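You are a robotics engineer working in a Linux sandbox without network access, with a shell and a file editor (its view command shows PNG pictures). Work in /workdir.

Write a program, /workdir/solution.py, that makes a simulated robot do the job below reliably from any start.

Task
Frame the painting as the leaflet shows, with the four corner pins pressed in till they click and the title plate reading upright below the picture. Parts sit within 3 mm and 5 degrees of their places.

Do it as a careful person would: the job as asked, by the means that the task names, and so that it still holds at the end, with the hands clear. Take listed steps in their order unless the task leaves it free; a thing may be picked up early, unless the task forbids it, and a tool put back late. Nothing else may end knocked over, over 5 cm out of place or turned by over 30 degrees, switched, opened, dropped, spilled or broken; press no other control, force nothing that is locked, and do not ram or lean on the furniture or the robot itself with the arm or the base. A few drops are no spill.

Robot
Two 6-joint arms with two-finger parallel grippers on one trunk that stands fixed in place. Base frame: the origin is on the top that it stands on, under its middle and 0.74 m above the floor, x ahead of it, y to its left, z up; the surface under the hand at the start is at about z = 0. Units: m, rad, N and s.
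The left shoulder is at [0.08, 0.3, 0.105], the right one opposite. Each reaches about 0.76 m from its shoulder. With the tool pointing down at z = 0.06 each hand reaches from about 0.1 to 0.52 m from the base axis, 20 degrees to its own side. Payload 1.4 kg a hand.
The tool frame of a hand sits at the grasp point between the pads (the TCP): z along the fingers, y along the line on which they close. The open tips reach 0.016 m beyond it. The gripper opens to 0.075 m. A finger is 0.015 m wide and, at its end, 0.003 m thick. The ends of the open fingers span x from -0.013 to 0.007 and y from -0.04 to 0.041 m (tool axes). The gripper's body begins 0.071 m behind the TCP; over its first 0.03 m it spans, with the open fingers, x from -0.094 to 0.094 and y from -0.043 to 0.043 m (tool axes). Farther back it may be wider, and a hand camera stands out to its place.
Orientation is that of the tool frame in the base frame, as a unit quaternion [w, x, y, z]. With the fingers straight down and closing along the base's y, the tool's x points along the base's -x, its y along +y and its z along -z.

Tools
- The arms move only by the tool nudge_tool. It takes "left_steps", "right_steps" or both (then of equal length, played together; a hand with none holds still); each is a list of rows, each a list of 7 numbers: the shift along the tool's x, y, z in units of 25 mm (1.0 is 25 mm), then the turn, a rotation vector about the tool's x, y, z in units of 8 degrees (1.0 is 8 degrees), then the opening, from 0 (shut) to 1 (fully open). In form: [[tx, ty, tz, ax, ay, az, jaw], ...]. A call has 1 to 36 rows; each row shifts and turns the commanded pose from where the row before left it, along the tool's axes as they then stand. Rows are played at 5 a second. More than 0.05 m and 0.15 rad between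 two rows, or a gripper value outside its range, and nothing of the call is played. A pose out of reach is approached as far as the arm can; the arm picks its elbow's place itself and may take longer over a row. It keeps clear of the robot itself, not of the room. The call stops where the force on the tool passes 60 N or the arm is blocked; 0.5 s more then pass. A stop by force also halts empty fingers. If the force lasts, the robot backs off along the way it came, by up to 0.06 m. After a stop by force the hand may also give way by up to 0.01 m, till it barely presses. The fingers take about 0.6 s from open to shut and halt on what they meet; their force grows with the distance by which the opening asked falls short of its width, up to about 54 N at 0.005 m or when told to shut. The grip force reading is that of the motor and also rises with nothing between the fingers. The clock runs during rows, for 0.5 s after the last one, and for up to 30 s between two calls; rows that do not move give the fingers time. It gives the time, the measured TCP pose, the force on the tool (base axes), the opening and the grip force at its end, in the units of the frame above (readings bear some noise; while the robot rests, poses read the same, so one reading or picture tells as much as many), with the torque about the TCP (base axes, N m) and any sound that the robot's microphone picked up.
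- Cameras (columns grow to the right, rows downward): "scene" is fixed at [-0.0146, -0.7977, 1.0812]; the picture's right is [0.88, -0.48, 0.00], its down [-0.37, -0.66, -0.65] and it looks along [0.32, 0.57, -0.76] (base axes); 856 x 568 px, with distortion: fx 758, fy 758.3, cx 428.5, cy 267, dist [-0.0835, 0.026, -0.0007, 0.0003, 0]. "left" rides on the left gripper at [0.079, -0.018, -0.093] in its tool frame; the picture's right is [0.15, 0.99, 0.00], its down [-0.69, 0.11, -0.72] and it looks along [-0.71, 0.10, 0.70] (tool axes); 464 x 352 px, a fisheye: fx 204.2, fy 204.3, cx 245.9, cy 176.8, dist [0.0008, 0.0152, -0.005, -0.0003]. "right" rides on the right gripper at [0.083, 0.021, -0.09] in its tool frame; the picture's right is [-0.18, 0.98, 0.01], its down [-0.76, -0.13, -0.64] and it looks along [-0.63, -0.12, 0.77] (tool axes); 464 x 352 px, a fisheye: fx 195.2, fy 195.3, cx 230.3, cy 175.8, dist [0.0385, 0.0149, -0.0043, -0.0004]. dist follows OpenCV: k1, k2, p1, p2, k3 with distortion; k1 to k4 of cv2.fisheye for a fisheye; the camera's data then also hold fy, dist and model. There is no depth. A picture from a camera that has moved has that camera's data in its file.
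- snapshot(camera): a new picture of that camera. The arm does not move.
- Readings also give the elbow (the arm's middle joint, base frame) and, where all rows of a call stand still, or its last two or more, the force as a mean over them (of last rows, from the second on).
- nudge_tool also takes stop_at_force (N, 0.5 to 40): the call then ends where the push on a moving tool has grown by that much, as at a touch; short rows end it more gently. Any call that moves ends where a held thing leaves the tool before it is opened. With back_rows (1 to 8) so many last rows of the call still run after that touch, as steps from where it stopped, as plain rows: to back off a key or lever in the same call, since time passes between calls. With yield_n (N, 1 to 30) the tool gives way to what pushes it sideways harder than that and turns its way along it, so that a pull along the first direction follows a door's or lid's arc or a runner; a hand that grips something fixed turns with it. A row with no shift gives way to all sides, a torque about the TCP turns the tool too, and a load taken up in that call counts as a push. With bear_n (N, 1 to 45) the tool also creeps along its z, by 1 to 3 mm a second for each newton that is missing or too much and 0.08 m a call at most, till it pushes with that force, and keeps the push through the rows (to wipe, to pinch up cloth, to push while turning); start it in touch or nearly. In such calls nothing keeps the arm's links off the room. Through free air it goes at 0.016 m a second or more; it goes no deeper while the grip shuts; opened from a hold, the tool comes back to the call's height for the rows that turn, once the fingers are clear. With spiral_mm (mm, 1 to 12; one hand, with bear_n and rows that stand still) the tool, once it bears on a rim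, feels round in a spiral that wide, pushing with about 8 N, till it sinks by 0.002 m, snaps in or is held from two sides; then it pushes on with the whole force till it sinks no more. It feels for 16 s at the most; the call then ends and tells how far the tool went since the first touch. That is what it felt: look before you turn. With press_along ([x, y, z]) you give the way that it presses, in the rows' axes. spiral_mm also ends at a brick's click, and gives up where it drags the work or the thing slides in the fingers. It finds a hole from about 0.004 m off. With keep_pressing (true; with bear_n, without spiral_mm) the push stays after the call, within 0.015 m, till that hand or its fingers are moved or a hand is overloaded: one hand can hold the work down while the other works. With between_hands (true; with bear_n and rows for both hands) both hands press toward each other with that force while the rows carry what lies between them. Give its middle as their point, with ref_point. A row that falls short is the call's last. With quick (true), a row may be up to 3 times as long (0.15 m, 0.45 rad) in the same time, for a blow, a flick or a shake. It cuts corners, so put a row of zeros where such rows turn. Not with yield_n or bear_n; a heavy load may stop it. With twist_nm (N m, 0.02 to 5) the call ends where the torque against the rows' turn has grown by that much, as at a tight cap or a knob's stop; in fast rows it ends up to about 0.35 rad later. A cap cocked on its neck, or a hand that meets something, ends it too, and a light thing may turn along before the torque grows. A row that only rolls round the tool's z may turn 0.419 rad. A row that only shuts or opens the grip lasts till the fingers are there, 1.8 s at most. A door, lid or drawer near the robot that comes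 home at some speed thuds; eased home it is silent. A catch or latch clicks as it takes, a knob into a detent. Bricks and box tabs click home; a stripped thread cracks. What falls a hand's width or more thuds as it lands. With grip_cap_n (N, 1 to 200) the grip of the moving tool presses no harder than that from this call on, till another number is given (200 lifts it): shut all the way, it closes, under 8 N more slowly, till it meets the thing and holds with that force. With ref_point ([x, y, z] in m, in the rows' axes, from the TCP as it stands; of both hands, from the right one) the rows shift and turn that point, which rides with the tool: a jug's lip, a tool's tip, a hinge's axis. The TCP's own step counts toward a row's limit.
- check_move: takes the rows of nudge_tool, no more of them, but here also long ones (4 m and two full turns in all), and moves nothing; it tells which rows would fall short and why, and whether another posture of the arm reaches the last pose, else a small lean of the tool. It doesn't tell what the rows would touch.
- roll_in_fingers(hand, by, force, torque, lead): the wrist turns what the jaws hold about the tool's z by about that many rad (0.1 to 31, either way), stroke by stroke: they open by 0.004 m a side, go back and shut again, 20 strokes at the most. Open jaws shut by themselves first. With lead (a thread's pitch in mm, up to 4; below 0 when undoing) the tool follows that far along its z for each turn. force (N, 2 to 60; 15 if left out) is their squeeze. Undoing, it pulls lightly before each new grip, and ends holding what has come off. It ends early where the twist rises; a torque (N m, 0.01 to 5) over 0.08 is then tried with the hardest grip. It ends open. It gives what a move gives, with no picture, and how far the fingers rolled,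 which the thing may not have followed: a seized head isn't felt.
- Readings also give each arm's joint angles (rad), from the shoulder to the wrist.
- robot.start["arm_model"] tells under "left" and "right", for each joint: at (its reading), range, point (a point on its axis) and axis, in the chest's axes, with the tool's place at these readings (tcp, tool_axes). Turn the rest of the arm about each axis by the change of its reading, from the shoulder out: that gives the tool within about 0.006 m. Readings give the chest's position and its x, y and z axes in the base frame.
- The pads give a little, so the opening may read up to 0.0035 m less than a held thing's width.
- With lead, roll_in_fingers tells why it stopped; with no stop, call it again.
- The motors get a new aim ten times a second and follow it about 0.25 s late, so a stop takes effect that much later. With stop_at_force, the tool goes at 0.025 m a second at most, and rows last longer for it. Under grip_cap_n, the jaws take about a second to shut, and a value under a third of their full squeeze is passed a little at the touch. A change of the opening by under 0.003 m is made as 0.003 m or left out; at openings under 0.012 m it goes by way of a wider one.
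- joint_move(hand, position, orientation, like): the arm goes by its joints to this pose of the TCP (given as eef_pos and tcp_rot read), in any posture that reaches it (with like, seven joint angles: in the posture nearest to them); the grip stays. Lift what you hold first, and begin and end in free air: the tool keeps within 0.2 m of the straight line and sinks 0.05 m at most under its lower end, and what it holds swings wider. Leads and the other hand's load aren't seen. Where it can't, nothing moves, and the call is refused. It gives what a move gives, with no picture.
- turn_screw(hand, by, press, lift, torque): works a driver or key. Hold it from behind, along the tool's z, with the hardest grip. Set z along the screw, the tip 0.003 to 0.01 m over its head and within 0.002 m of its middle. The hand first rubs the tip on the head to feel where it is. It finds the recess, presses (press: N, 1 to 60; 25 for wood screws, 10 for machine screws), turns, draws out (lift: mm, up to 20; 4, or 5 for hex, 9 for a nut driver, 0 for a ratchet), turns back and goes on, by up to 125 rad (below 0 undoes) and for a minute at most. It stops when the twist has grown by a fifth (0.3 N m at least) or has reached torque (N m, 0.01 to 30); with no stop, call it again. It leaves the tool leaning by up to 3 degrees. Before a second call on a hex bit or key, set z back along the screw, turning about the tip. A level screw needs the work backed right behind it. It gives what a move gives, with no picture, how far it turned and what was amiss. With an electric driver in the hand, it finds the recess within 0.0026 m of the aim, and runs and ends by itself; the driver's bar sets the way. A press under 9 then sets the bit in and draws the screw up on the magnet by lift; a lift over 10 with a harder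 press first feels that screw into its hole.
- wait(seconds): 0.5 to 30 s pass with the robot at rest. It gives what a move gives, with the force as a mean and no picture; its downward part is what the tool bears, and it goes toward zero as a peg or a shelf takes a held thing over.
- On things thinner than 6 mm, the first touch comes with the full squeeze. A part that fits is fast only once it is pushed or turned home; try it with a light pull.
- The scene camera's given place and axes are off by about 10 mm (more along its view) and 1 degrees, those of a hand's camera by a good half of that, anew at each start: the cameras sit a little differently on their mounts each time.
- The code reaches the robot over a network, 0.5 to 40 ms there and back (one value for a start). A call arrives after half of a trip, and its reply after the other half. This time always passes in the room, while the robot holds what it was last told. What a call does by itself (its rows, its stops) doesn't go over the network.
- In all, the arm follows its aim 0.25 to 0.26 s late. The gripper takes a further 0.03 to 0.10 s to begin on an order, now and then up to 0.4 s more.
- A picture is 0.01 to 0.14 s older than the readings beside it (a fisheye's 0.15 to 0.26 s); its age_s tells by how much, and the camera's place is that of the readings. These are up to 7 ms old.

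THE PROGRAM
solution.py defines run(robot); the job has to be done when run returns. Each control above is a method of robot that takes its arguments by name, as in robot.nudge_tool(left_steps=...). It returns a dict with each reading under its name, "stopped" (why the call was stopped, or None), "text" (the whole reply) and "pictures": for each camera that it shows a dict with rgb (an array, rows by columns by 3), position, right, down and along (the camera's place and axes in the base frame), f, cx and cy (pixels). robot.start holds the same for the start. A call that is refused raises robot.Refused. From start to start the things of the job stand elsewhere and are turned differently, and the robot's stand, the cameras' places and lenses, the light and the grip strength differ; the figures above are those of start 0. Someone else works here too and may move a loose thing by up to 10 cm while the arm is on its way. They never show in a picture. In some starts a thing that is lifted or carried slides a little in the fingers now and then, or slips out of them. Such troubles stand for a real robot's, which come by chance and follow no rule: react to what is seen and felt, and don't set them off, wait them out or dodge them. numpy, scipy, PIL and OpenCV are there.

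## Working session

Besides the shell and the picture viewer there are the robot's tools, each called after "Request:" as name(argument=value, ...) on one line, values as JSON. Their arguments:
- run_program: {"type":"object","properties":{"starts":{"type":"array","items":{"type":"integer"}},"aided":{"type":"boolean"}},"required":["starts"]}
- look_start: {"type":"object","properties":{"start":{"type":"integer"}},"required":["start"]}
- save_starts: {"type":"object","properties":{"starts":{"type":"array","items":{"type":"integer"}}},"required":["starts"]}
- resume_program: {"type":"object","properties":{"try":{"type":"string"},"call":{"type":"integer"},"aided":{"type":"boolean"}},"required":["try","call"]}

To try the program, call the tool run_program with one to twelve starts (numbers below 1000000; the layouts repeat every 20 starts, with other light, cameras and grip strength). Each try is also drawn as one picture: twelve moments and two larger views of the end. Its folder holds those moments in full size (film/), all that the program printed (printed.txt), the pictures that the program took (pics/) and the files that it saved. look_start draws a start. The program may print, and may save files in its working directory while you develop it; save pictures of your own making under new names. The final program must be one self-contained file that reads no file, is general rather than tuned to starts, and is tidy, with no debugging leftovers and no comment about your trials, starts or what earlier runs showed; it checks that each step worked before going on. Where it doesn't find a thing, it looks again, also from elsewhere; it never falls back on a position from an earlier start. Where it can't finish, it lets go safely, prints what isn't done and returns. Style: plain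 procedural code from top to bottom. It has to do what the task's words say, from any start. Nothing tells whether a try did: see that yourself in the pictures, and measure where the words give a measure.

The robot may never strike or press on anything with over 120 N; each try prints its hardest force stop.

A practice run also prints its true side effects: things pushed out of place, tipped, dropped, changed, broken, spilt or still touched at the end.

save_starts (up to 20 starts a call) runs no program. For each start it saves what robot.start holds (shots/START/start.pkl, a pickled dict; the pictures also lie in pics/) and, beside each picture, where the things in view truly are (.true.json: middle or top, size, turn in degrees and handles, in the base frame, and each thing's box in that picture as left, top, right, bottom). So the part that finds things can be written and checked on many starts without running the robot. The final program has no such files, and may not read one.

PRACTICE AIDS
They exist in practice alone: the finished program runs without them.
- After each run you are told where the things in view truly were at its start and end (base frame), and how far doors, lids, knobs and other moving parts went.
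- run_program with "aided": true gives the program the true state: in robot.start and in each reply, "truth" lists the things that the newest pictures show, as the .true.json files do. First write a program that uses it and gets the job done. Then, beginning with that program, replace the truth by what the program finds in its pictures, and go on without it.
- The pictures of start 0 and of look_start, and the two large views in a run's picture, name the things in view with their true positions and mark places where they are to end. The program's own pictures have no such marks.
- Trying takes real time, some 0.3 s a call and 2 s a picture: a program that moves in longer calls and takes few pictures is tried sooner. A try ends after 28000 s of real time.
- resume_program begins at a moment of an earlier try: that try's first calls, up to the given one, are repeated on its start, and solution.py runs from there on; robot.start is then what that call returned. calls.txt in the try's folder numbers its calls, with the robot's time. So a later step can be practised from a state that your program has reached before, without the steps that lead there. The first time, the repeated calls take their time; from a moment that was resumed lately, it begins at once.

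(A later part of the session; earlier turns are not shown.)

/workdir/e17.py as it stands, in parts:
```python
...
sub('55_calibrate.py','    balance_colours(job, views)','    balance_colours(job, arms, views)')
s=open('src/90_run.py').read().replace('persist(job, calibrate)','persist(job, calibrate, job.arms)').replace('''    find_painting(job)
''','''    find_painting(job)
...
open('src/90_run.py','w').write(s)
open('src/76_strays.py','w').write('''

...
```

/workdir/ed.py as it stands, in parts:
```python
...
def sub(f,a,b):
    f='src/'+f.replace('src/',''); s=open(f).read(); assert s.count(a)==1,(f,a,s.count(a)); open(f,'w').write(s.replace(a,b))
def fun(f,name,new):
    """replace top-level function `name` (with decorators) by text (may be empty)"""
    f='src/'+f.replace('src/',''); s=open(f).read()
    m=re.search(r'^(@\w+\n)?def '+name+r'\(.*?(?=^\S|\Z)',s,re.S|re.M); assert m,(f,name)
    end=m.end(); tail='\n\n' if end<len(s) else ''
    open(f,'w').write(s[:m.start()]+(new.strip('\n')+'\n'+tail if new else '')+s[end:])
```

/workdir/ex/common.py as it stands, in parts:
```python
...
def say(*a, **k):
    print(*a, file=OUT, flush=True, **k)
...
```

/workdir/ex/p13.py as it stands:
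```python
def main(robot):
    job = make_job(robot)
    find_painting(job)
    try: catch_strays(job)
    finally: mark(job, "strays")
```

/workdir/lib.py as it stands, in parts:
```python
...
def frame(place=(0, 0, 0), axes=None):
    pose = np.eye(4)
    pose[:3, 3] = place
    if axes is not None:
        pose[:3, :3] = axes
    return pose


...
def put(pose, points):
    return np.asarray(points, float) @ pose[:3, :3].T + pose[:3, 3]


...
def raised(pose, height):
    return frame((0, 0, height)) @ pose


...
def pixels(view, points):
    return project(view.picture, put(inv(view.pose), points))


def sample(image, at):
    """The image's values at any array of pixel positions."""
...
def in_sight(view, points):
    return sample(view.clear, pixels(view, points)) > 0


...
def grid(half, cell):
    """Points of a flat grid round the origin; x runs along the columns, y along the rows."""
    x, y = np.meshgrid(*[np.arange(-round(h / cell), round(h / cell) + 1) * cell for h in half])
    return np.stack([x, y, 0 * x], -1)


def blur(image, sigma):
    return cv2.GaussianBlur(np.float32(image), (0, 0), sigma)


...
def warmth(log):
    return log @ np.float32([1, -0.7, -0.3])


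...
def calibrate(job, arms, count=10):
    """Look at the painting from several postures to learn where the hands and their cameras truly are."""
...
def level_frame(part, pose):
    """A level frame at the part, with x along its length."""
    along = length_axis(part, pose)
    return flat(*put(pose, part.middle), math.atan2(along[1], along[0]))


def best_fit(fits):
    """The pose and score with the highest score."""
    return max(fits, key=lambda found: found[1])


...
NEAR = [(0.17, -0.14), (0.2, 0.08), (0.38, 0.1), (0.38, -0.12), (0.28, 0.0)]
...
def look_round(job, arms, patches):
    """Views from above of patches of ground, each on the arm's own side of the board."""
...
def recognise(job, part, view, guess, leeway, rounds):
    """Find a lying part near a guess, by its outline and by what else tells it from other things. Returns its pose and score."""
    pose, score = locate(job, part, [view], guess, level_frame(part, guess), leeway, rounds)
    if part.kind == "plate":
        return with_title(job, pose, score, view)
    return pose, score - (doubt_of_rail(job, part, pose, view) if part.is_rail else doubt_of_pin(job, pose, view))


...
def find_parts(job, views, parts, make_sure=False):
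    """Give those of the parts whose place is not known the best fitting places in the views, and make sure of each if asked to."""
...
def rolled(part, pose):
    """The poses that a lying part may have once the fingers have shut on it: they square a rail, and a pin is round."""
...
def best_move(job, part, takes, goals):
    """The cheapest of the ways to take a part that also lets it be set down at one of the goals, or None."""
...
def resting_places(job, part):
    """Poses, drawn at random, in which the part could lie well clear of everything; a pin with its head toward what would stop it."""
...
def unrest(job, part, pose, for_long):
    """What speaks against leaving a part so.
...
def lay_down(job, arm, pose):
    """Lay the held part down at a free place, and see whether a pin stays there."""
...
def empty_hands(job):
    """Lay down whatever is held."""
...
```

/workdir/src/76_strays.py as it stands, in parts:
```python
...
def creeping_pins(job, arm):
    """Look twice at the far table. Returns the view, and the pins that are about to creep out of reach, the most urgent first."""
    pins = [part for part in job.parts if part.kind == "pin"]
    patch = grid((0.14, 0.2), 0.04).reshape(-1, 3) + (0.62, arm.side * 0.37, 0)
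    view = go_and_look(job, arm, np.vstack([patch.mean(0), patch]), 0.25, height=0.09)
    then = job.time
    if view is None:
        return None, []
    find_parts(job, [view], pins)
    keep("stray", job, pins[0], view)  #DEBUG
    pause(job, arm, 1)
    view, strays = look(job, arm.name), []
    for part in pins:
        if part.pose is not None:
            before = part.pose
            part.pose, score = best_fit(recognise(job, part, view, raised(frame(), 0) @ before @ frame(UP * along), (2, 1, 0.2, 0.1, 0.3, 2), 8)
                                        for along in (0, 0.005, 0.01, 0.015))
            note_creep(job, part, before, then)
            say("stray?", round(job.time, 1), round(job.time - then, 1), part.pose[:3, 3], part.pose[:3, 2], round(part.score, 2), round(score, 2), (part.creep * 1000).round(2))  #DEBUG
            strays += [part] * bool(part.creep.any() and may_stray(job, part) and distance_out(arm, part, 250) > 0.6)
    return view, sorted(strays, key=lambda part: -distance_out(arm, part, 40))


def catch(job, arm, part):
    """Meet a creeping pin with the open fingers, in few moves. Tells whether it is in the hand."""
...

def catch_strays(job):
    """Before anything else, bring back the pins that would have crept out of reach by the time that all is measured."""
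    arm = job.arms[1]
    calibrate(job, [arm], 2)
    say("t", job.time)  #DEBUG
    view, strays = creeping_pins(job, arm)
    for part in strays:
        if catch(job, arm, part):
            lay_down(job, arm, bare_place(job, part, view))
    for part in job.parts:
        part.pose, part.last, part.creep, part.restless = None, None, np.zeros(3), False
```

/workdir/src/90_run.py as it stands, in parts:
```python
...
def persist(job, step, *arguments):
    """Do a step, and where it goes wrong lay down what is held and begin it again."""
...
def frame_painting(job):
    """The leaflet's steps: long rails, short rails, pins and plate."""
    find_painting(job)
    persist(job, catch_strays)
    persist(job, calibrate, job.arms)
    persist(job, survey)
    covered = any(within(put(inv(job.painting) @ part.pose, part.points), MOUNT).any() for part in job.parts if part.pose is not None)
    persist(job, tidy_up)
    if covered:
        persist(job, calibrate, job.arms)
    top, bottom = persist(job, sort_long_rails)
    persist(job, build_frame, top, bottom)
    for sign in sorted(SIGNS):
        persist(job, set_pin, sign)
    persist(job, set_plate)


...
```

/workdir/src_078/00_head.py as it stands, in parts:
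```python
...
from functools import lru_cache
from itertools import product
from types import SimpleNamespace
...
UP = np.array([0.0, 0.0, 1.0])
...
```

```bash
cd /workdir && cat src/70_grasps.py src/30_motion.py; cat runs/081_start406/out.txt | cut -c1-220; cat runs/081_start26/out.txt | cut -c1-220
```

```text
# ---------------------------------------------------------------- choosing how to hold a part

HOVER = 0.035
# The plate can be left on its pegs, on pegs and edge, on its edge, about to drop onto its edge, or on its face.
PLATE_ROLLS = np.array([0, 54, -54, 90, -90, 108, -108, 180]) * DEG


def holds_for(job, part):
    """All ways to hold a part: the arm, the hand's pose in the part's frame, the width between the pads and a cost."""
    if part.kind in job.holds:
        return job.holds[part.kind]
    if part.is_rail:
        places = np.r_[np.arange(-0.075, 0.08, 0.025), -part.span - 0.02, part.span + 0.02]
        pinches = [(frame((x, 0, 0)) @ turn(x=roll), width, 8 * abs(x) + 3 * (abs(x) > 0.1) + roll) for x in places
                   for roll, width in ((0, 2 * RAIL_HALF), (np.pi / 2, RAIL_HEIGHT))]
    elif part.kind == "pin":
        end_to_end = frame(part.boxes.mean((0, 1)) * 2 - part.middle) @ turn(x=np.pi / 2)
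        pinches = [(frame(), 2 * HEAD[0][0], 0.0), (frame(UP * 0.6 * SHAFT[-1][1] - part.middle), 2 * SHAFT[0][0], 3.0)]
        pinches += [(end_to_end @ frame((x, 0, 0)), HEAD[-1][1] - SHAFT[-1][1], 3.0 + 300 * abs(x)) for x in (0, -0.003, 0.003)]
    else:
        body = frame(UP * PLATE[2] / 2 - part.middle)
        pinches = [(body, 2 * PLATE[1], 0.0), (body @ turn(z=np.pi / 2), 2 * PLATE[0], 1.0), (body @ turn(x=np.pi / 2), PLATE[2], 1.0)]
    holds, body = job.holds.setdefault(part.kind, []), [block(frame(), *box * job.scale) for box in part.boxes[:1]]
    for arm, (pinch, width, cost), lean, flip, depth in product(job.arms, pinches, range(0, 360, 9), (0, np.pi), (0.004, 0.002, 0.0)):
        hand = frame(part.middle) @ pinch
        hand = frame(hand[:3, 3] * job.scale, hand[:3, :3]) @ turn(y=lean * DEG) @ turn(z=flip) @ DOWN @ frame(UP * depth)
        room = gap(moved(hand, hand_shape(arm, 0)[-15:]), [block(frame(), part.points.min(0), part.points.max(0))])
        if room > 0.02 and gap(moved(hand, hand_balls(width * job.scale)), body) > -0.001:
            cost += (500 if part.kind == "pin" else 100) * (0.004 - depth) + 0.02 / room
            holds.append(SimpleNamespace(arm=arm, hand=hand, width=width * job.scale, cost=cost))
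    return holds


def finger_room(arm, hand, opening, things):
    """The hand's room from obstacles, allowing for more doubt farther from the fingertips."""
    shape = hand_shape(arm, min(opening, FULL_OPENING))
    return gap(moved(hand, np.c_[shape[:, :3], shape[:, 3] - 0.04 * shape[:, 2]]), things)


def strain(job, hold, pose, things, worst=np.inf, sideways=False):
    """How awkward it is to use a hold on a part at this pose; infinite where it cannot be done or exceeds the worst."""
    arm, hand = hold.arm, pose @ hold.hand
    cost = hold.cost + 3 * (1 + hand[2, 2])
    if (hand[2, 2] > -0.5 or abs(hand[2, 1]) > 0.6) and not sideways or cost > worst:
        return np.inf
    joints, above = joints_for(arm, hand), joints_for(arm, raised(hand, HOVER))
    ease = min(slack(arm, joints), slack(arm, above))
    cost += 0.1 / max(ease, 0.01) + 5 * max(0, 0.9 - joints[2])
    if ease < 0.07 or cost > worst:
        return np.inf
    room = min(finger_room(arm, hand, hold.width + 0.008, things), finger_room(arm, hand, hold.width, things))
    if room < 0.001:
        return np.inf
    berth = min(elbow_room(job, arm, each, hold.width + 0.008, alone=True) for each in (joints, above))
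    if berth < 0.004:
        return np.inf
    shape = hand_shape(arm, min(hold.width + 0.025, FULL_OPENING))
    room_behind = gap(moved(hand, shape[shape[:, 2] < -0.045]), things)
    return cost + 0.003 / room + 300 * max(0.0, 0.016 - room_behind) + 50 * max(0.0, 0.025 - berth) + 3 * abs(hand[2, 1])


def alike(part, pose):
    """The poses in which a part looks the same as in this one."""
    return [pose @ turn(z=angle) for angle in np.arange(0, 2 * np.pi, 2 * np.pi / dict(pin=24, plate=1).get(part.kind, 2))]


def rolled(part, pose):
    """The poses that a lying part may have once the fingers have shut on it: they square a rail, and a pin is round."""
    if part.kind == "pin" and abs(pose[2, 2]) > 0.8:
        return alike(part, pose)
    if part.kind == "pin":
        return [pose @ turn(z=math.atan2(pose[2, 1], pose[2, 0]) + angle * DEG) for angle in (0, -15, 15, -30, 30)]
    if part.is_rail:
        return [pose @ frame(part.middle) @ turn(x=-wrapped(math.atan2(pose[2, 1], pose[2, 2]), np.pi / 2)) @ frame(-part.middle)]
    return [pose]


def easiest(job, holds, poses, things, worst=np.inf):
    """For each hold that can be used at one of the poses: its least strain, the hold and that pose."""
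    options = []
    for hold in holds:
        best = worst, None
        for pose in poses:
            cost = strain(job, hold, pose, things, best[0])
            if cost < best[0]:
                best = cost, pose
        options += [(best[0], hold, best[1])] * (best[1] is not None)
    return sorted(options, key=lambda option: option[0])


def things_near(job, part, pose):
    return [thing for thing in clutter(job, part) + floors(job) if distance_to(thing, pose[:3, 3]) < 0.25]


def ways_to_set(job, part, holds, goals, things, worst=np.inf):
    """The holds that suit one of the goals; a rail that is set down at a slant must also be in reach once it is level."""
    options = easiest(job, holds, goals, things, worst)
    if part.is_rail:
        options = [(max(cost, strain(job, hold, rolled(part, goal)[0], [])), hold, goal) for cost, hold, goal in options]
    return [option for option in options if option[0] < worst]


def best_move(job, part, takes, goals):
    """The cheapest of the ways to take a part that also lets it be set down at one of the goals, or None."""
    move, things = None, things_near(job, part, goals[0])
    for cost, hold, start in takes:
        for more, _, goal in ways_to_set(job, part, [hold], goals, things, move.cost - cost if move else np.inf):
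            move = SimpleNamespace(cost=cost + more, hold=hold, start=start, goal=goal)
    return move


def misgivings(job, part, pose, hold, things):
    """What speaks against a hold that is in reach: it is like one that failed, or things hide the part from the last look."""
    hand = pose @ hold.hand
    eye, points = (raised(hand, HOVER) @ hold.arm.mount)[:3, 3], put(pose, part.points[::6] * job.scale)
    unseen = 0.0 if part.is_rail else hidden_by(things, eye, points + 0.001 * UP).mean()
    same_pinch = sum((failed[:3, 1] @ hand[:3, 1]) ** 4 for failed in part.missed)
    same_hold = sum(norm(rotvec(inv(failed) @ hand)) < 0.4 for failed in part.missed)
    return 25 * unseen ** 2 + 0.7 * same_pinch + same_hold ** 2


def ways_to_take(job, part, pose, holds):
    """The holds by which a lying part can be taken, tipping it a little if need be, the best first."""
    poses, things = rolled(part, pose), things_near(job, part, pose)
    ways = easiest(job, holds, poses, things)
    if part.kind != "pin" and not (ways and ways[0][0] < 7):
        tipped = [raised(poses[0] @ frame(part.middle) @ turn(x=angle * DEG) @ frame(-part.middle), 0.00015 * abs(angle))
                  for angle in (-12, 12, -24, 24)]
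        ways += easiest(job, [hold for hold in holds if abs(hold.hand[0, 1]) < 0.5], tipped, things)
    ways = [(cost + misgivings(job, part, start, hold, things), hold, start) for cost, hold, start in ways]
    return sorted(ways, key=lambda way: way[0])


def resting_places(job, part):
    """Poses, drawn at random, in which the part could lie well clear of everything; a pin with its head toward what would stop it."""
    site = block(job.painting, *np.outer((-1, 1), np.r_[MOUNT + 0.01, 0.05]))
    balls, things = part_balls(job, part), clutter(job, part) + furniture(job) + [site]
    for x, y, yaw in job.dice.uniform([-0.4, -0.3, -np.pi], [0.55, 0.14, np.pi], (20000, 3)):
        level = flat(x, y, 0, yaw)
        ends = put(level, grid((np.abs(balls[:, :3]).max(), 0), 0.005)[0])
        even = within(ends, BOARD * job.scale - 0.02).mean() > 0.8 or not within(ends, BOARD * job.scale + 0.015).any()
        if even and (part.kind != "pin" or free_run(job, job.board @ level @ turn(y=np.pi / 2), fixtures(job)) < 0.15):
            pose = lying(job, part, job.board @ level, job.dice.choice(PLATE_ROLLS) * (part.kind == "plate"))
            if gap(moved(pose, balls), things) > 0.025 and put(job.board, ends)[:, 0].min() > 0.14:
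                yield pose


def unrest(job, part, pose, for_long):
    """What speaks against leaving a part so.

    A plate on its pegs may topple. A pin is best stopped soon, by the board's edge, and may roll along what it meets at a slant.
    """
    cramped = 3 * any(norm((pose[:3, 3] - arm.base)[:2]) < 0.19 for arm in job.arms)
    if part.kind != "pin":
        return cramped + 4 * (part.kind == "plate" and pose[2, 2] > 0.9)
    slant = abs(np.prod(pose[:3, 2] @ job.board[:3, :2])) * (16 if for_long else 1)
    return cramped + slant + 15 * free_run(job, pose, fixtures(job)) + (8 if part.restless else 3) * on_the_board(job, pose[:3, 3])


def turning_holds(job, plate):
    """The holds by which the plate can be laid down turned, each with a rough cost of what is then left to do."""
    return [(8 + 6 * abs(roll) + hold.cost, hold, None) for roll, hold in product(PLATE_ROLLS[:-1], holds_for(job, plate))
            if (turn(x=roll) @ hold.hand)[2, 2] < -0.79 and abs((turn(x=roll) @ hold.hand)[2, 1]) < 0.1]


def is_upset(part):
    return part.is_rail and part.pose[2, 2] < 0.7


def tipping_move(job, part, takes):
    """A move that stands an upset rail on its edge, past its balance, so that it drops onto its next face; or None."""
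    rolls = (-115, 115) if part.pose[2, 2] < -0.7 else (math.copysign(40, part.pose[2, 1]),)
    best = SimpleNamespace(cost=np.inf)
    for count, pose in enumerate(resting_places(job, part)):
        things, extra = things_near(job, part, pose), unrest(job, part, pose, False)
        for roll in rolls:
            goal, level = (grounded(job, part, pose @ turn(x=angle * DEG)) for angle in (roll, 90 * round(1.5 * roll / 90)))
            for cost, hold, start in takes[:40]:
                cost += extra + strain(job, hold, raised(goal, 0.005), things, best.cost - cost - extra, True)
                cost += strain(job, hold, level, []) if cost < best.cost else 0
                if cost < best.cost:
                    best = SimpleNamespace(cost=cost, hold=hold, start=start, goal=goal)
        if count > (100 if best.cost < np.inf else 400):
            break
    return best if best.cost < np.inf else None


def detour(job, part, takes, at_goal=None):
    """A move that lays the part down where it can be taken better, or None. at_goal lists the holds that suit its seat."""
    if is_upset(part):
        return tipping_move(job, part, takes)
    best, for_long = None, at_goal is None
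    at_goal = at_goal or [(3 + 3 * hold.hand[2, 2], hold, None) for hold in holds_for(job, part)
                          if hold.cost < 0.6 and hold.hand[2, 2] < -0.55]
    if part.kind == "plate":
        at_goal = at_goal + turning_holds(job, part)
    for count, pose in enumerate(resting_places(job, part)):
        onward, things = 25 + 10 * abs(pose[2, 2] - 1), things_near(job, part, pose)
        for cost, hold, _ in at_goal:
            onward = min([onward] + [cost + more for more, _, _ in easiest(job, [hold], rolled(part, pose), things, onward - cost)])
        onward += unrest(job, part, pose, for_long)
        move = best_move(job, part, takes, rolled(part, pose)) if best is None or onward < best.cost else None
        if move and (best is None or 0.6 * move.cost + onward < best.cost):
            best, best.cost = move, 0.6 * move.cost + onward
        if count > (100 if best and best.cost < (10 if part.kind == "plate" else 22) else 400) or not takes:
            break
    return best


def handiness(job, part, goals):
    """A rough cost of getting the part to one of the goals, which are given in the painting's frame."""
    takes = ways_to_take(job, part, part.pose, holds_for(job, part))
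    move = best_move(job, part, takes, [job.painting @ goal for goal in goals])
    return min(move.cost if move else 99, 7 + takes[0][0] if takes else 99)


def next_move(job, part, goals, detours):
    """The move that best brings the part on toward one of the goals, or None, and whether it ends there."""
    holds = holds_for(job, part)
    takes = ways_to_take(job, part, part.pose, holds)
    direct = best_move(job, part, takes, goals)
    if not takes or direct and direct.cost < 6 + 3 * detours:
        return direct, True
    other_way = detour(job, part, takes, ways_to_set(job, part, holds, goals, things_near(job, part, goals[0])))
    if direct and (other_way is None or direct.cost < other_way.cost + 2 + 3 * detours):
        return direct, True
    return other_way, False
# ---------------------------------------------------------------- moving

SETTLING_ROWS = 2
STIFFNESS = np.array([400, 400, 300, 13, 13, 13])  # N m / rad, of the joints


class Trouble(Exception):
    """A step did not work out."""


def hand_now(arm):
    return hand_of(arm, arm.joints)


def take_readings(job, reply):
    job.time = reply["time_s"]
    job.clicks += any(sound in str(reply.get("heard")) for sound in ("snap", "click"))
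    for arm in job.arms:
        arm.joints = arm.zero + arm.sense * np.array(reply[arm.name + "_joint angles"])[USED_JOINTS]
        arm.opening = reply[arm.name + "_opening"]
        arm.force = np.array(reply.get(arm.name + "_mean force", reply[arm.name + "_wrist_force"]))


def rows_for(arm, path):
    """The rows that lead the arm from its present command through a list of postures."""
    rows, aim = [], arm.aim
    for joints in path:
        goal = tool_of(arm, joints)
        way, spin = (goal - aim)[:3, 3], rotvec(inv(aim) @ goal)
        count = 1 + int(max(norm(way) / 0.045, norm(spin) / 0.14))
        for i in range(count):
            axes = aim[:3, :3] @ rot(spin * i / count)
            rows.append(np.r_[way @ axes / count / 0.025, spin / count / (8 * DEG), arm.jaw / FULL_OPENING].tolist())
        aim = goal
    return rows


def play(job, arm, path, jaw=None):
    """Command a list of postures, one a row, and let the arm come to rest. Returns the reply, with "cut" set if it ended early."""
    arm.jaw = min(max(arm.jaw if jaw is None else jaw, 0.0), FULL_OPENING)
    rows = rows_for(arm, [*path] + [path[-1]] * SETTLING_ROWS)
    for first in range(0, len(rows), 36):
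        reply = job.robot.nudge_tool(**{arm.name + "_steps": rows[first:first + 36]})
        take_readings(job, reply)
        arm.aim = tool_of(arm, arm.joints)
        arm.opening *= "left the tool" not in str(reply["stopped"])
        reply["cut"] = bool(reply["stopped"]) or "out of reach" in reply["text"]
        if reply["cut"]:
            return reply
    arm.aim = tool_of(arm, path[-1])
    return reply


def check_reach(job, arm, hand):
    """Ask the robot whether the hand can move about a nearby pose without the arm meeting its body, and shun that posture if not."""
    steps = 0.006 * np.array([(0, 0, 0), (1, 0, -1), (0, 1, -1), (-1, 0, -1), (0, -1, -1)])
    rows = rows_for(arm, [joints_for(arm, frame(step) @ hand) for step in steps])
    if "body" in job.robot.check_move(**{arm.name + "_steps": rows[:36]})["text"]:
        arm.snags.append(joints_for(arm, hand))
        raise Trouble(f"the {arm.name} arm would meet the robot's body")


def lose(part):
    """Note that a part is no longer where it was, and keep the last place where it surely lay."""
    part.last = part.pose if part.last is None else part.last
    part.pose, part.seat, part.grip, part.creep = None, None, None, np.zeros(3)


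def still_held(arm):
    part = arm.held
    if part is not None and arm.opening < 0.003:
        part.pose, arm.held = hand_now(arm) @ part.grip, None
        lose(part)
        raise Trouble(f"the {part.name} slipped out of the fingers")


def aimed(arm):
    return joints_of(arm, arm.aim)


def set_jaw(job, arm, opening):
    play(job, arm, [aimed(arm)], opening)


def pause(job, arm, seconds):
    play(job, arm, [aimed(arm)] * max(1, round(5 * seconds) - 5))


def line(arm, start, goal, step=0.012):
    """Postures along a straight line between two poses of the hand."""
    spin = rotvec(inv(start) @ goal)
    count = 1 + int(max(norm((goal - start)[:3, 3]), 0.15 * norm(spin)) / step)
    return [joints_for(arm, frame(start[:3, 3] * (1 - t) + goal[:3, 3] * t, start[:3, :3] @ rot(spin * t)))
            for t in np.linspace(0, 1, count + 1)[1:]]


def glide(job, arm, goal, step=0.012):
    """Move the hand in a straight line from where it truly is, allowing for the lag by which it trails its command."""
    lag = aimed(arm) - arm.joints
    return play(job, arm, [joints + lag for joints in line(arm, hand_now(arm), goal, step)])


def shift(job, arm, by, step=0.012):
    """Move the hand's command by a vector without turning it."""
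    start = hand_of(arm, aimed(arm))
    return play(job, arm, line(arm, start, frame(by) @ start, step))


def steer(job, arm, point, target, tolerance, tries):
    """Bring a point of the hand to a target in free air, by the readings. Tells whether it got there."""
    for attempt in range(tries + 1):
        miss = target - put(hand_now(arm), point)
        if norm(miss * [1, 1, 0.7]) < tolerance:
            return True
        if attempt == tries or arm.force[2] > 11:
            return False
        shift(job, arm, miss * (0.5 if attempt else 0.8), 0.006)


def swing(arm, start, goal, arch):
    """Postures eased from one to another, with the shoulder lifting the hand by an arch on the way."""
    a, b = tool_of(arm, start), tool_of(arm, goal)
    turning = max(norm(rotvec(inv(a) @ b)), np.abs(goal - start).max(), 2 * arch)
    count = 2 + int(max(norm((a - b)[:3, 3]) / 0.028, turning / 0.09))
    t = (1 - np.cos(np.linspace(0, np.pi, count + 1)[1:, None])) / 2
    path = start + (goal - start) * t
    path[:, 1] -= arch * 2 * np.sqrt(t * (1 - t))[:, 0]
    return list(np.clip(path, arm.low + 0.02, arm.high - 0.02))


def is_free(job, arm, path, berth):
    """Whether a path keeps a safe distance from everything; near its ends, as much as they do."""
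    load, things = load_of(job, arm), clutter(job) + floors(job)
    opening = max(arm.jaw, arm.opening)
    shape = hand_shape(arm, opening) if load is None else np.vstack([hand_shape(arm, opening), load])

    def room(joints):
        return np.array([gap(moved(hand_of(arm, joints), shape), things), elbow_room(job, arm, joints, opening, load)])

    ends = [(joints, room(joints) - 0.004) for joints in (path[0], path[-1])]
    wanted = np.array([0.025, berth])
    return all((room(joints) >= np.min([wanted] + [had + 1.2 * wanted * np.abs(joints - end).max() for end, had in ends], axis=0)).all()
               for joints in path[2::4] + path[::4] + path[1::2])


def posture(arm, bearing, radius, height, lean=0.0, roll=0.0):
    """Joints that put the fingertips at a bearing and radius from the arm's foot, leaning outward."""
    return joints_for(arm, flat(*arm.base[:2], height, bearing) @ frame((radius, 0, 0)) @ turn(y=-lean) @ turn(z=roll) @ DOWN)


def find_way(job, arm, goal):
    """A path through free air to a posture, or None. A tighter one is sought only where there is no roomy one."""
    start = aimed(arm)
    for (berth, nearest, highest), attempt in product(((0.025, 0.25, 0.18), (0.022, 0.15, 0.26), (0.014, 0.15, 0.26)), range(200)):
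        stops = [start, goal]
        for share in ([], [0.5], [0.0, 1.0])[(attempt > 3) + (attempt > 50)]:
            near = start + (goal - start) * share
            via = posture(arm, near[0], *job.dice.uniform([nearest, 0.1, 0.1], [0.42, highest, 0.4]), near[5])
            stops.insert(-1, np.clip(via + job.dice.normal(size=6) * [0.25, 0, 0, 0, 0.2, 0.6], arm.low + 0.05, arm.high - 0.05))
        path = [joints for a, b in zip(stops, stops[1:]) for joints in swing(arm, a, b, 0.1 * (attempt % 4))]
        if is_free(job, arm, [start] + path, berth):
            return path + [goal]
    return None


def follow(job, arm, path, jaw=None):
    """Go along a path. The fingers close on the way, or open at its end as far as there is room."""
    if path is None:
        raise Trouble(f"the {arm.name} arm has no free way")
    jaw = arm.jaw if jaw is None else jaw
    reply = play(job, arm, path, min(jaw, arm.jaw))
    if reply["cut"]:
        still_held(arm)
        arm.snags.append(path[-1])
        play(job, arm, path[np.argmin(norm(path - arm.joints))::-1][1:] or path[:1])
        raise Trouble(f"the {arm.name} arm was held up: {reply['stopped'] or 'out of reach'}")
    # Rows are relative, so the tracked command would drift from the robot's if the readings did not pull it back.
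    arm.aim = tool_of(arm, 0.7 * path[-1] + 0.3 * arm.joints)
    for opening in np.arange(jaw, arm.jaw + 0.003, -0.01):
        if elbow_room(job, arm, arm.joints, opening, alone=True) > 0:
            return set_jaw(job, arm, opening)


def travel(job, arm, goal, jaw=None):
    follow(job, arm, find_way(job, arm, goal), jaw)


def park(job, arm):
    goal = posture(arm, arm.side * 25 * DEG, 0.27, 0.16, 0.25)
    if np.abs(goal - arm.joints).max() > 0.05:
        travel(job, arm, goal)


calibrated 2 0.968 [0.1 0.2 0.  0.2 1.  0.3] [False, True]
t 9.1
stray? 21.4 4.9 [ 0.6584 -0.4231  0.0024] [ 0.9936  0.1133 -0.0019] 0.91 0.9 [3.08 0.35 0.  ]
stray? 21.4 4.9 [ 0.3815 -0.3276  0.0063] [ 0.3259 -0.9454  0.0015] 0.9 0.87 [-0.  0. -0.]
stray? 21.4 4.9 [ 0.6631 -0.2898  0.0025] [0.0022 1.     0.0004] 0.89 0.88 [0.01 3.1  0.  ]
stray? 21.4 4.9 [ 0.4369 -0.3122  0.0063] [-0.296  -0.9552  0.0012] 0.88 0.88 [-0. -0. -0.]
catch 28.9 9.9 [-0.7058  0.     -0.7084] 0.65 [ 0.6799 -0.4185  0.0009] [-1.5  1.9 -1.4]
  down 32.0 [-1.3  1.6  0.5] [ 5.14 -1.89  3.38]
  down 33.2 [ 0.6 -0.2  1.4] [-4.43  0.25  3.28]
  down 34.3 [-0.5  0.8  2.4] [-11.17   1.19   6.97]
  opening 0.0148 35.6 0.65
  bare None
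=== MARK strays call 17 t 38.3 real 44 cpu 10
Traceback (most recent call last):
  File "solution.py", line 2873, in run
    main(Counting(robot, globals().get("CALL", 0)))
    ~~~~^^^^^^^^^^^^^^^^^^^^^^^^^^^^^^^^^^^^^^^^^^^
  File "solution.py", line 2916, in main
    try: catch_strays(job)
         ~~~~~~~~~~~~^^^^^
  File "solution.py", line 2255, in catch_strays
    lay_down(job, arm, bare_place(job, part, view))
    ~~~~~~~~^^^^^^^^^^^^^^^^^^^^^^^^^^^^^^^^^^^^^^^
  File "solution.py", line 2027, in lay_down
    check_grip(job, arm, hover(job, arm, pose @ inv(part.grip)))
                                         ~~~~~^~~~~~~~~~~~~~~~
ValueError: matmul: Input operand 0 does not have enough dimensions (has 0, gufunc core with signature (n?,k),(k,m?)->(n?,m?) requires 1)

calibrated 2 0.977 [0.2 0.2 0.3 0.5 0.6 0.1] [False, False]
t 9.3
stray? 18.4 4.8 [ 0.6288 -0.3194 -0.0005] [ 0.0437  0.999  -0.0025] 0.92 0.91 [0.09 2.02 0.  ]
stray? 18.4 4.8 [ 0.6599 -0.4605 -0.0005] [0.9637 0.2671 0.0006] 0.89 0.88 [3.09 0.86 0.  ]
stray? 18.4 4.8 [ 0.4302 -0.3343  0.0031] [-0.2936 -0.9559 -0.0007] 0.87 0.87 [0. 0. 0.]
catch 22.7 9.9 [-0.6834 -0.2588 -0.6826] 0.86 [ 0.6793 -0.4647  0.003 ] [ 6.2 -7.9  3.5]
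  down 25.6 [-0.1  0.1 -1.6] [ 2.61 -0.59  6.01]
  opening 0.0156 27.0 0.651
  bare (14.8, array([ 0.4761, -0.4845, -0.0007]), array([0.6727, 0.7399, 0.    ]))
  in hand 0.72 [2.11 0.1  0.51] [-0.    0.43 -0.02] 0.0156
  creep [ 0.1 -0.   1.3] 4.3 1
catch 62.2 7.0 [-0.0025  0.5    -0.866 ] 0.91 [ 0.6365 -0.2443 -0.0002] [  3.9 -13.4   0.3]
  down 65.3 [-1.  -1.4 -1. ] [ 0.95 -0.03  8.19]
  opening 0.0152 66.6 0.581
  bare (7.8, array([ 0.5292, -0.4957, -0.0007]), array([0.0312, 0.9995, 0.    ]))
  in hand 0.09 [-7.72  0.07 -0.84] [-0.    0.05  0.01] 0.0152
  creep [0.3 8.8 0.1] 4.6 6
=== MARK strays call 48 t 93.2 real 106 cpu 13
```

```bash
cd /workdir && cat src/60_survey.py; grep -n "def " src/55_calibrate.py src/20_room.py; sed -n '/^def vantage/,/^def [a-z_]*(/p;/^def go_and_look/,/^$/p' src/55_calibrate.py; sed -n '/^def calibrate/,$p' src/55_calibrate.py; sed -n '/^def floors/,/^def elbow_room/p' src/20_room.py
```

```text
# ---------------------------------------------------------------- finding the parts

MAP_CELL = 0.003
NEAR = [(0.17, -0.14), (0.2, 0.08), (0.38, 0.1), (0.38, -0.12), (0.28, 0.0)]
FAR = [(0.1, 0.12), (0.3, 0.24), (0.52, 0.18), (0.62, -0.05), (0.6, -0.3), (0.45, -0.42), (0.15, -0.3)]
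ENOUGH = dict(long=0.52, short=0.52, plate=0.55, pin=0.66)


def look_round(job, arms, patches):
    """Views from above of patches of ground, each on the arm's own side of the board."""
    views = []
    for arm in arms:
        park(job, other(job, arm))
        for x, y in patches:
            patch = put(job.board, grid((0.14, 0.14), 0.028).reshape(-1, 3) + (-arm.side * x, y, 0.0))
            covered = sum((view_quality(view, patch) for view in views), job.dice.uniform(size=len(patch)))
            view = go_and_look(job, arm, np.vstack([patch.mean(0), patch[np.argsort(covered)[:50]]]), 0.25, height=0.09)
            views += [view] if view else []
    return views


def view_quality(view, points):
    """How closely and how squarely a view shows the ground at these points."""
    clear = sample(blur(cv2.erode(view.clear, np.ones((9, 9)), borderValue=0), 2), pixels(view, points))
    return clear * (view.pose[2, 3] - points[..., 2]) / norm(points - view.pose[:3, 3]) ** 2


def behind(view, obstacle, points):
    return hidden_by([obstacle], view.pose[:3, 3], points.reshape(-1, 3)).reshape(points.shape[:-1])


def colour_map(job, views, places):
    """The colours that the views show at places given in the painting's frame."""
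    points = put(job.board, places)
    total, weights = 0.0, 0.01
    for view in views:
        weight = (view_quality(view, points) * ~behind(view, leaflet(job), points))[..., None] ** 3
        total, weights = total + weight * sample(blur(view.log, 0.7), pixels(view, points)), weights + weight
    return np.float32(total / weights)


def rail_likeness(job, colours, places):
    """Rails are warmer in colour than the table and the canvas, and darker than the board and the mount."""
    on_board, local = within(places, BOARD * job.scale + 0.002), put(inv(job.painting) @ job.board, places)
    on_painting, on_canvas = within(local, MOUNT * job.scale + 0.003), within(local, CANVAS * job.scale - 0.003)
    warm, light = warmth(colours), colours[..., 1]
    dark = (cv2.morphologyEx(light, cv2.MORPH_CLOSE, np.ones((31, 31))) - light) / 0.6 + warm / 0.3
    dark[on_painting] -= np.percentile(dark[on_painting & ~on_canvas], 40)
    return np.where(on_board & ~on_canvas, dark, (warm - np.median(warm[~on_board & (light > 2)])) / 0.2) * (light > 2)


def sightings(job, colours, places, part, count):
    """The level frames at which a colour map most looks like the part."""
    likeness = np.tanh(np.maximum(rail_likeness(job, colours, places) if part.is_rail else brass(colours) / 0.3, 0))
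    half = part.points.max(0)[:2] * job.scale
    angles = np.arange(0, 180, dict(pin=180, plate=10).get(part.kind, 3)) * DEG
    responses = []
    for angle in angles:
        over = np.abs(put(turn(z=-angle), grid([half[0] + 0.02] * 2, MAP_CELL))[..., :2]) - half
        inner, ring, ends = over.max(-1) < 0, (over.max(-1) > 0.003) & (over.max(-1) < 0.013), 1 + 3 * (over[..., 0] > -0.015)
        responses.append(cv2.filter2D(likeness, -1, inner * ends / (inner * ends).sum() - ring * ends / (ring * ends).sum()))
    best, angle = np.max(responses, axis=0), angles[np.argmax(responses, axis=0)]
    found = []
    while len(found) < count and best.max() > 0.1:
        peak = np.unravel_index(best.argmax(), best.shape)
        level = flat(*places[peak], angle[peak])
        best[within(put(inv(level), places), half * 1.2 + 0.004)] = 0
        if not is_taken(job, part, job.board @ level) and (job.board @ level)[0, 3] > REAR:
            found.append(job.board @ level)
    return found


def grounded(job, part, pose):
    """The pose moved up or down till the part touches the table, the board, the painting or the frame. A pin rests on its head."""
    rails = [block(rail.pose, *box * job.scale) for rail in job.parts if rail.is_rail and rail.done for box in rail.boxes]
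    inside = [(put(into @ pose, part.points * job.scale), half) for into, half in floors(job) + fixtures(job)[:2] + rails
              if part.kind != "pin" or within(put(into @ pose, part.middle), half[:2])]
    return raised(pose, max((half[2] - points[within(points, half[:2] - 0.002), 2]).max(initial=-1) for points, half in inside))


def lying(job, part, level, roll):
    """The part's pose when it lies along a level frame, rolled by an angle; a pin is tipped toward its head by it."""
    tipped = (turn(y=np.pi / 2 + roll) if part.kind == "pin" else turn(x=roll)) @ frame(-part.middle * job.scale)
    pitches = np.array(dict(pin=[], plate=[5, 15, 25]).get(part.kind, [0.5, 1, 1.5, 2.5, 3.5, 5]))
    poses = [grounded(job, part, level @ turn(y=pitch * DEG) @ tipped) for pitch in np.r_[0, pitches, -pitches]]
    return min(poses, key=lambda pose: put(pose, part.middle * job.scale)[2])


def may_slant(job, part, pose):
    """Whether a rail at this pose would lie on the long rails or lean on the mount, where it can come to rest at any slant."""
    points = put(inv(job.painting) @ pose, np.vstack([part.middle, part.points]) * job.scale)
    on_the_frame = part.kind == "short" and any(rail.done for rail in job.parts) and within(points[0], CORNER + OVERHANG)
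    on_the_mount = within(points, MOUNT * job.scale + 0.002)
    return on_the_frame or part.is_rail and on_the_mount.any() and not on_the_mount[0]


def best_views(job, views, part, pose):
    """The two views that show a part best."""
    points = put(pose, part.points * job.scale)
    worth = [(view_quality(view, points) * ~behind(view, fixtures(job)[-1], points)).mean() * in_sight(view, points).mean()
             for view in views]
    return [views[i] for i in np.argsort(worth)[:-3:-1] if worth[i] > 0.5 * max(worth)]


def doubt_of_pin(job, pose, view):
    """What speaks against a pin at this pose: its head is not brass, or is another brass part seen at a slant."""
    eye, centre = view.pose[:3, 3], put(pose, UP * 0.006)
    head = centre + 0.0035 * np.array(list(product((-1, 0, 1), repeat=3)))
    head = head[in_sight(view, head) & ~behind(view, fixtures(job)[-1], head)]
    expected = min(0.33, 0.01 / norm(eye - centre) ** 2)
    pallor = max(0.0, expected - np.median(brass(sample(view.log, pixels(view, head))))) if len(head) else 0.0
    others = [moved(known.pose, part_balls(job, known)) for known in job.parts if known.done and not known.is_rail]
    return 2 * pallor + sum(not unblocked(eye, centre[None], balls)[0] for balls in others)


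def doubt_of_rail(job, part, pose, view):
    """What speaks against a rail lying upset at this pose: a notch shows where its faces should run on unbroken."""
    back, breaks = (1 if part.kind == "short" else -1) * RAIL_HEIGHT / 2, []
    for end, side, (y, z, normal) in product((-1, 1), (-1, 1), ((0.007, back, UP * back), (RAIL_HALF, back / 2, (0, 1, 0)))):
        points = put(pose, (part.middle + grid((0.018, 0), 0.002)[0] + (end * part.span, side * y, z)) * job.scale)
        facing = unit(view.pose[:3, 3] - points[0]) @ pose[:3, :3] @ unit(np.multiply(normal, (1, side, 1)))
        if facing > 0.25 and in_sight(view, points).all():
            breaks.append(np.ptp(sample(blur(view.log[..., 1], 0.7), pixels(view, points))))
    return np.clip(0.5 * (np.mean(breaks or [0]) - 0.15), 0, 0.25) * (pose[2, 2] < 0.7)


def recognise(job, part, view, guess, leeway, rounds):
    """Find a lying part near a guess, by its outline and by what else tells it from other things. Returns its pose and score."""
    pose, score = locate(job, part, [view], guess, level_frame(part, guess), leeway, rounds)
    if part.kind == "plate":
        return with_title(job, pose, score, view)
    return pose, score - (doubt_of_rail(job, part, pose, view) if part.is_rail else doubt_of_pin(job, pose, view))


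def identify(job, views, part, level):
    """Try the ways in which the part could lie at a level frame. Returns the best pose and its score."""
    if part.kind == "pin":
        ways, leeway = [(yaw, 0, 1.0) for yaw in range(0, 360, 45)] + [(0, 90, 0.85)], (4, 4, 1, 0.1, 1.5, 20)
    elif part.kind == "plate":
        ways, leeway = [(0, roll, 1.0 - 0.1 * (roll % 90 > 0)) for roll in (0, 54, -54, 90, -90, 180)], (4, 4, 1, 2, 3, 6)
    elif may_slant(job, part, level):
        ways, leeway = [(0, roll, max(0.85, 1.0 - abs(roll) / 700)) for roll in (0, 30, -30, 90, -90, 180)], (6, 4, 4, 10, 2, 2)
    else:
        ways, leeway = [(0, roll, 1.0 if roll == 0 else 0.85) for roll in (0, 90, -90, 180)], (6, 4, 2, 1, 1, 2)
    best = None, 0.0
    for yaw, roll, trust in ways:
        guess = lying(job, part, level @ turn(z=yaw * DEG), roll * DEG)
        fits = [recognise(job, part, view, guess, leeway, 6) for view in best_views(job, views, part, guess)]
        score = trust * np.mean([score for _, score in fits] or [0])
        if score > best[1]:
            best = fits[0][0], score
    return best


def same_place(job, part, pose, known):
    """Whether a part at this pose would mostly be where a known part is."""
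    if known.done and part.kind == known.kind == "pin":
        return norm((put(pose, part.middle) - known.pose[:3, 3])[:2]) < 0.022
    mine, theirs = moved(pose, part_balls(job, part)), moved(known.pose, part_balls(job, known))
    shared = (cdist(mine[:, :2], theirs[:, :2]) < theirs[:, 3] + 0.004 * (part.is_rail or not known.is_rail)).any(1)
    return shared @ mine[:, 3] > 0.4 * mine[:, 3].sum()


def is_taken(job, part, pose):
    """Whether another part is known to be at this place; small parts can lie on the frame."""
    others = [known for known in job.parts if known is not part and known.pose is not None]
    return any(same_place(job, part, pose, known) for known in others if part.is_rail or not (known.is_rail and known.done))


def find_parts(job, views, parts, make_sure=False):
    """Give those of the parts whose place is not known the best fitting places in the views, and make sure of each if asked to."""
    places = grid((0.64, 0.49), MAP_CELL) + (0.16, -0.07, 0)
    colours = colour_map(job, views, places) if views else None
    for kinds, count in ((("long", "short"), 6), (("plate",), 3), (("pin",), 10)):
        options = []
        for kind in kinds:
            for part in [part for part in parts if part.kind == kind and part.pose is None and views][:1]:
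                options += [identify(job, views, part, level) + (kind,) for level in sightings(job, colours, places, part, count)]
        for pose, score, kind in sorted(options, key=lambda option: -option[1]):
            for part in [part for part in parts if part.kind == kind and part.pose is None][:1]:
                if score > ENOUGH[kind] and not is_taken(job, part, pose):
                    part.pose = pose
                    part.score = score  #DEBUG
                    if make_sure:
                        inspect(job, part)
src/55_calibrate.py:3:def study_postures(job, arm, picture, count):
src/55_calibrate.py:26:def stand_of(arm, errors):
src/55_calibrate.py:33:def fit_arms(job, views):
src/55_calibrate.py:38:    def unpack(x):
src/55_calibrate.py:41:    def camera(painting, scale, local):
src/55_calibrate.py:44:    def residuals(x):
src/55_calibrate.py:70:def balance_colours(job, arms, views):
src/55_calibrate.py:79:def see_fingertips(arm, views):
src/55_calibrate.py:90:def calibrate(job, arms, count=10):
src/55_calibrate.py:124:def make_job(robot):
src/20_room.py:3:def block(pose, low, high):
src/20_room.py:9:def distance_to(obstacle, points):
src/20_room.py:14:def gap(balls, obstacles):
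src/20_room.py:19:def moved(pose, balls):
src/20_room.py:24:def hand_balls(opening):
src/20_room.py:35:def hand_shape(arm, opening):
src/20_room.py:41:def link_balls(arm, joints):
src/20_room.py:48:def leaflet(job):
src/20_room.py:52:def furniture(job):
src/20_room.py:62:def fixtures(job):
src/20_room.py:68:def floors(job):
src/20_room.py:73:def clutter(job, but=None):
src/20_room.py:81:def part_balls(job, part):
src/20_room.py:92:def other(job, arm):
src/20_room.py:96:def elbow_room(job, arm, joints, opening, load=None, alone=False):
src/20_room.py:107:def load_of(job, arm):
def calibrate(job, arms, count=10):
    """Look at the painting from several postures to learn where the hands and their cameras truly are."""
    every, views = [], []
    for arm in arms:
        if len(arms) > 1:
            park(job, other(job, arm))
        for joints in study_postures(job, arm, arm.lens, count):
            travel(job, arm, joints, FULL_OPENING)
            view = look(job, arm.name)
            every.append(view)
            guess, _ = spot_painting(view, job.painting, job.scale, 0.06, np.arange(-10, 11, 2) * DEG)
            pose = painting_by_edges(job, view, guess)
            if pose is not None:
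                view.pose = job.painting @ inv(pose) @ view.pose
                views.append(view)
                fit_arms(job, views)
        if sum(view.arm is arm for view in views) < count / 4:
            raise Trouble(f"the {arm.name} camera could not make out the painting")
        arm.tips_seen = see_fingertips(arm, every[-count:])
    for _ in range(2):
        learn_canvas(job, views)
        for view in every:
            view.pose = hand_of(view.arm, view.joints) @ view.arm.mount
        views = [view for view in every if anchor(job, view) and anchor(job, view)] or views
        pose, _ = fit(views, job.painting, canvas_outline(job.scale, ANY_STEP), np.r_[[0.002] * 3, [DEG] * 3], (2, 1.5))
        for view in views:
            view.pose = job.painting @ inv(pose) @ view.pose
        fit_arms(job, views)
    learn_canvas(job, views)
    balance_colours(job, arms, views)
    say("calibrated", len(views), round(job.scale, 4), np.sqrt((job.misfit ** 2).mean(0)).round(1), [arm.tips_seen is not None for arm in job.arms])  #DEBUG
    return views  #DEBUG


def make_job(robot):
    job = SimpleNamespace(robot=robot, arms=[make_arm(robot.start, name) for name in ("left", "right")], holds={}, clicks=0,
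                          parts=[make_part(name, kind) for name, kind, count in KIT for _ in range(count)],
                          painting=AHEAD, site=AHEAD, board=AHEAD, scale=0.97, dice=np.random.default_rng(0))
    take_readings(job, robot.start)
    for arm in job.arms:
        arm.lens = robot.start["pictures"][arm.name]
        arm.stated_mount = inv(arm.aim) @ stated_pose(arm.lens)
        arm.mount = inv(arm.tip) @ arm.stated_mount
    return job


def floors(job):
    return [block(job.board, np.r_[-BOARD, -0.1] * job.scale, np.r_[BOARD, BOARD_TOP] * job.scale),
            block(job.board, (-2, -2, -0.5), (2, 2, TABLE_TOP * job.scale))]


def clutter(job, but=None):
    """Fixtures, a margin over the canvas, and all parts that lie somewhere."""
    lying = [part for part in job.parts if part is not but and part.pose is not None and part.grip is None]
    canvas = block(job.painting, np.r_[-CANVAS, 0] * job.scale, np.r_[CANVAS, CANVAS_TOP + 0.0018] * job.scale)
    return fixtures(job) + [canvas] + [block(part.pose, low * job.scale, high * job.scale)
                                       for part in lying for low, high in part.boxes]


def part_balls(job, part):
    """A part as balls in its own frame."""
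    balls = []
    for low, high in part.boxes:
        radius = np.sort(high - low)[1] / 2
        inset = np.minimum(radius, (high - low) / 2)
        count = 2 + int(norm(high - low - 2 * inset) / max(radius, 0.006))
        balls += [[*centre, radius] for centre in np.linspace(low + inset, high - inset, count)]
    return np.array(balls) * job.scale


def other(job, arm):
    return job.arms[arm is job.arms[0]]


def elbow_room(job, arm, joints, opening, load=None, alone=False):
```

```bash
cd /workdir && head -12 src/00_head.py && cat > e.py <<'EOF'
from ed import *
f="src/76_strays.py"
sub(f,"""            part.pose, score = best_fit(recognise(job, part, view, raised(frame(), 0) @ before @ frame(UP * along), (2, 1, 0.2, 0.1, 0.3, 2), 8)
                                        for along in (0, 0.005, 0.01, 0.015))
""","""            guesses = [before @ frame(UP * along) for along in (0, 0.005, 0.01, 0.015)]
            part.pose, _ = best_fit(recognise(job, part, view, guess, (2, 1, 0.2, 0.1, 0.3, 2), 8) for guess in guesses)
""")
sub(f,"round(part.score, 2), round(score, 2), (part.creep","round(part.score, 2), (part.creep")
fun(f,"bare_place",'''def put_by(job, arm, view):
    """Lay the caught pin on ground that the view shows to be bare, or else look round for a free place."""
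    part, best = arm.held, None
    for _, pose in zip(range(400), resting_places(job, part)):
        ground = put(level_frame(part, pose), grid((0.04, 0.04), 0.004)) - 0.008 * UP
        if in_sight(view, ground).all() and np.ptp(warmth(sample(blur(view.log, 1.5), pixels(view, ground)))) < 0.15:
            move = best_move(job, part, [(unrest(job, part, pose, True), part.hold, None)], rolled(part, pose))
            best = move if move and (best is None or move.cost < best.cost) else best
    say("  bare", best and (round(best.cost, 1), best.goal[:3, 3], best.goal[:3, 2]))  #DEBUG
    if best:
        lay_down(job, arm, best.goal)
    else:
        find_parts(job, look_round(job, [arm], NEAR), job.parts)
        empty_hands(job)
''')
fun(f,"catch_strays",'''def catch_strays(job):
    """Before anything else, try to bring back the pins that would have crept out of reach by the time that all is measured."""
    arm = job.arms[1]
    with suppress(Exception):
      try:  #DEBUG
        calibrate(job, [arm], 2)
        say("t", job.time)  #DEBUG
        view, strays = creeping_pins(job, arm)
        for part in strays:
            if catch(job, arm, part):
                put_by(job, arm, view)
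      except Exception: say("TROUBLE strays", traceback.format_exc())  #DEBUG
    for part in job.parts:
        part.pose, part.last, part.creep, part.restless = None, None, np.zeros(3), False
''')
sub("src/90_run.py","    persist(job, catch_strays)\n","    catch_strays(job)\n")
sub("src/00_head.py","from itertools import","from contextlib import suppress\nfrom itertools import")
EOF
python3 e.py && ./build.sh ex/common.py ex/p13.py; tail -32 src/76_strays.py
```

```text
"""Frame the painting: long rails, short rails, four corner pins, then the title plate."""
import math
from functools import lru_cache
from itertools import product
from types import SimpleNamespace

import cv2
import numpy as np
from scipy.spatial.distance import cdist
from scipy.spatial.transform import Rotation

DEG = np.pi / 180


def put_by(job, arm, view):
    """Lay the caught pin on ground that the view shows to be bare, or else look round for a free place."""
    part, best = arm.held, None
    for _, pose in zip(range(400), resting_places(job, part)):
        ground = put(level_frame(part, pose), grid((0.04, 0.04), 0.004)) - 0.008 * UP
        if in_sight(view, ground).all() and np.ptp(warmth(sample(blur(view.log, 1.5), pixels(view, ground)))) < 0.15:
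            move = best_move(job, part, [(unrest(job, part, pose, True), part.hold, None)], rolled(part, pose))
            best = move if move and (best is None or move.cost < best.cost) else best
    say("  bare", best and (round(best.cost, 1), best.goal[:3, 3], best.goal[:3, 2]))  #DEBUG
    if best:
        lay_down(job, arm, best.goal)
    else:
        find_parts(job, look_round(job, [arm], NEAR), job.parts)
        empty_hands(job)


def catch_strays(job):
    """Before anything else, try to bring back the pins that would have crept out of reach by the time that all is measured."""
    arm = job.arms[1]
    with suppress(Exception):
      try:  #DEBUG
        calibrate(job, [arm], 2)
        say("t", job.time)  #DEBUG
        view, strays = creeping_pins(job, arm)
        for part in strays:
            if catch(job, arm, part):
                put_by(job, arm, view)
      except Exception: say("TROUBLE strays", traceback.format_exc())  #DEBUG
    for part in job.parts:
        part.pose, part.last, part.creep, part.restless = None, None, np.zeros(3), False
```

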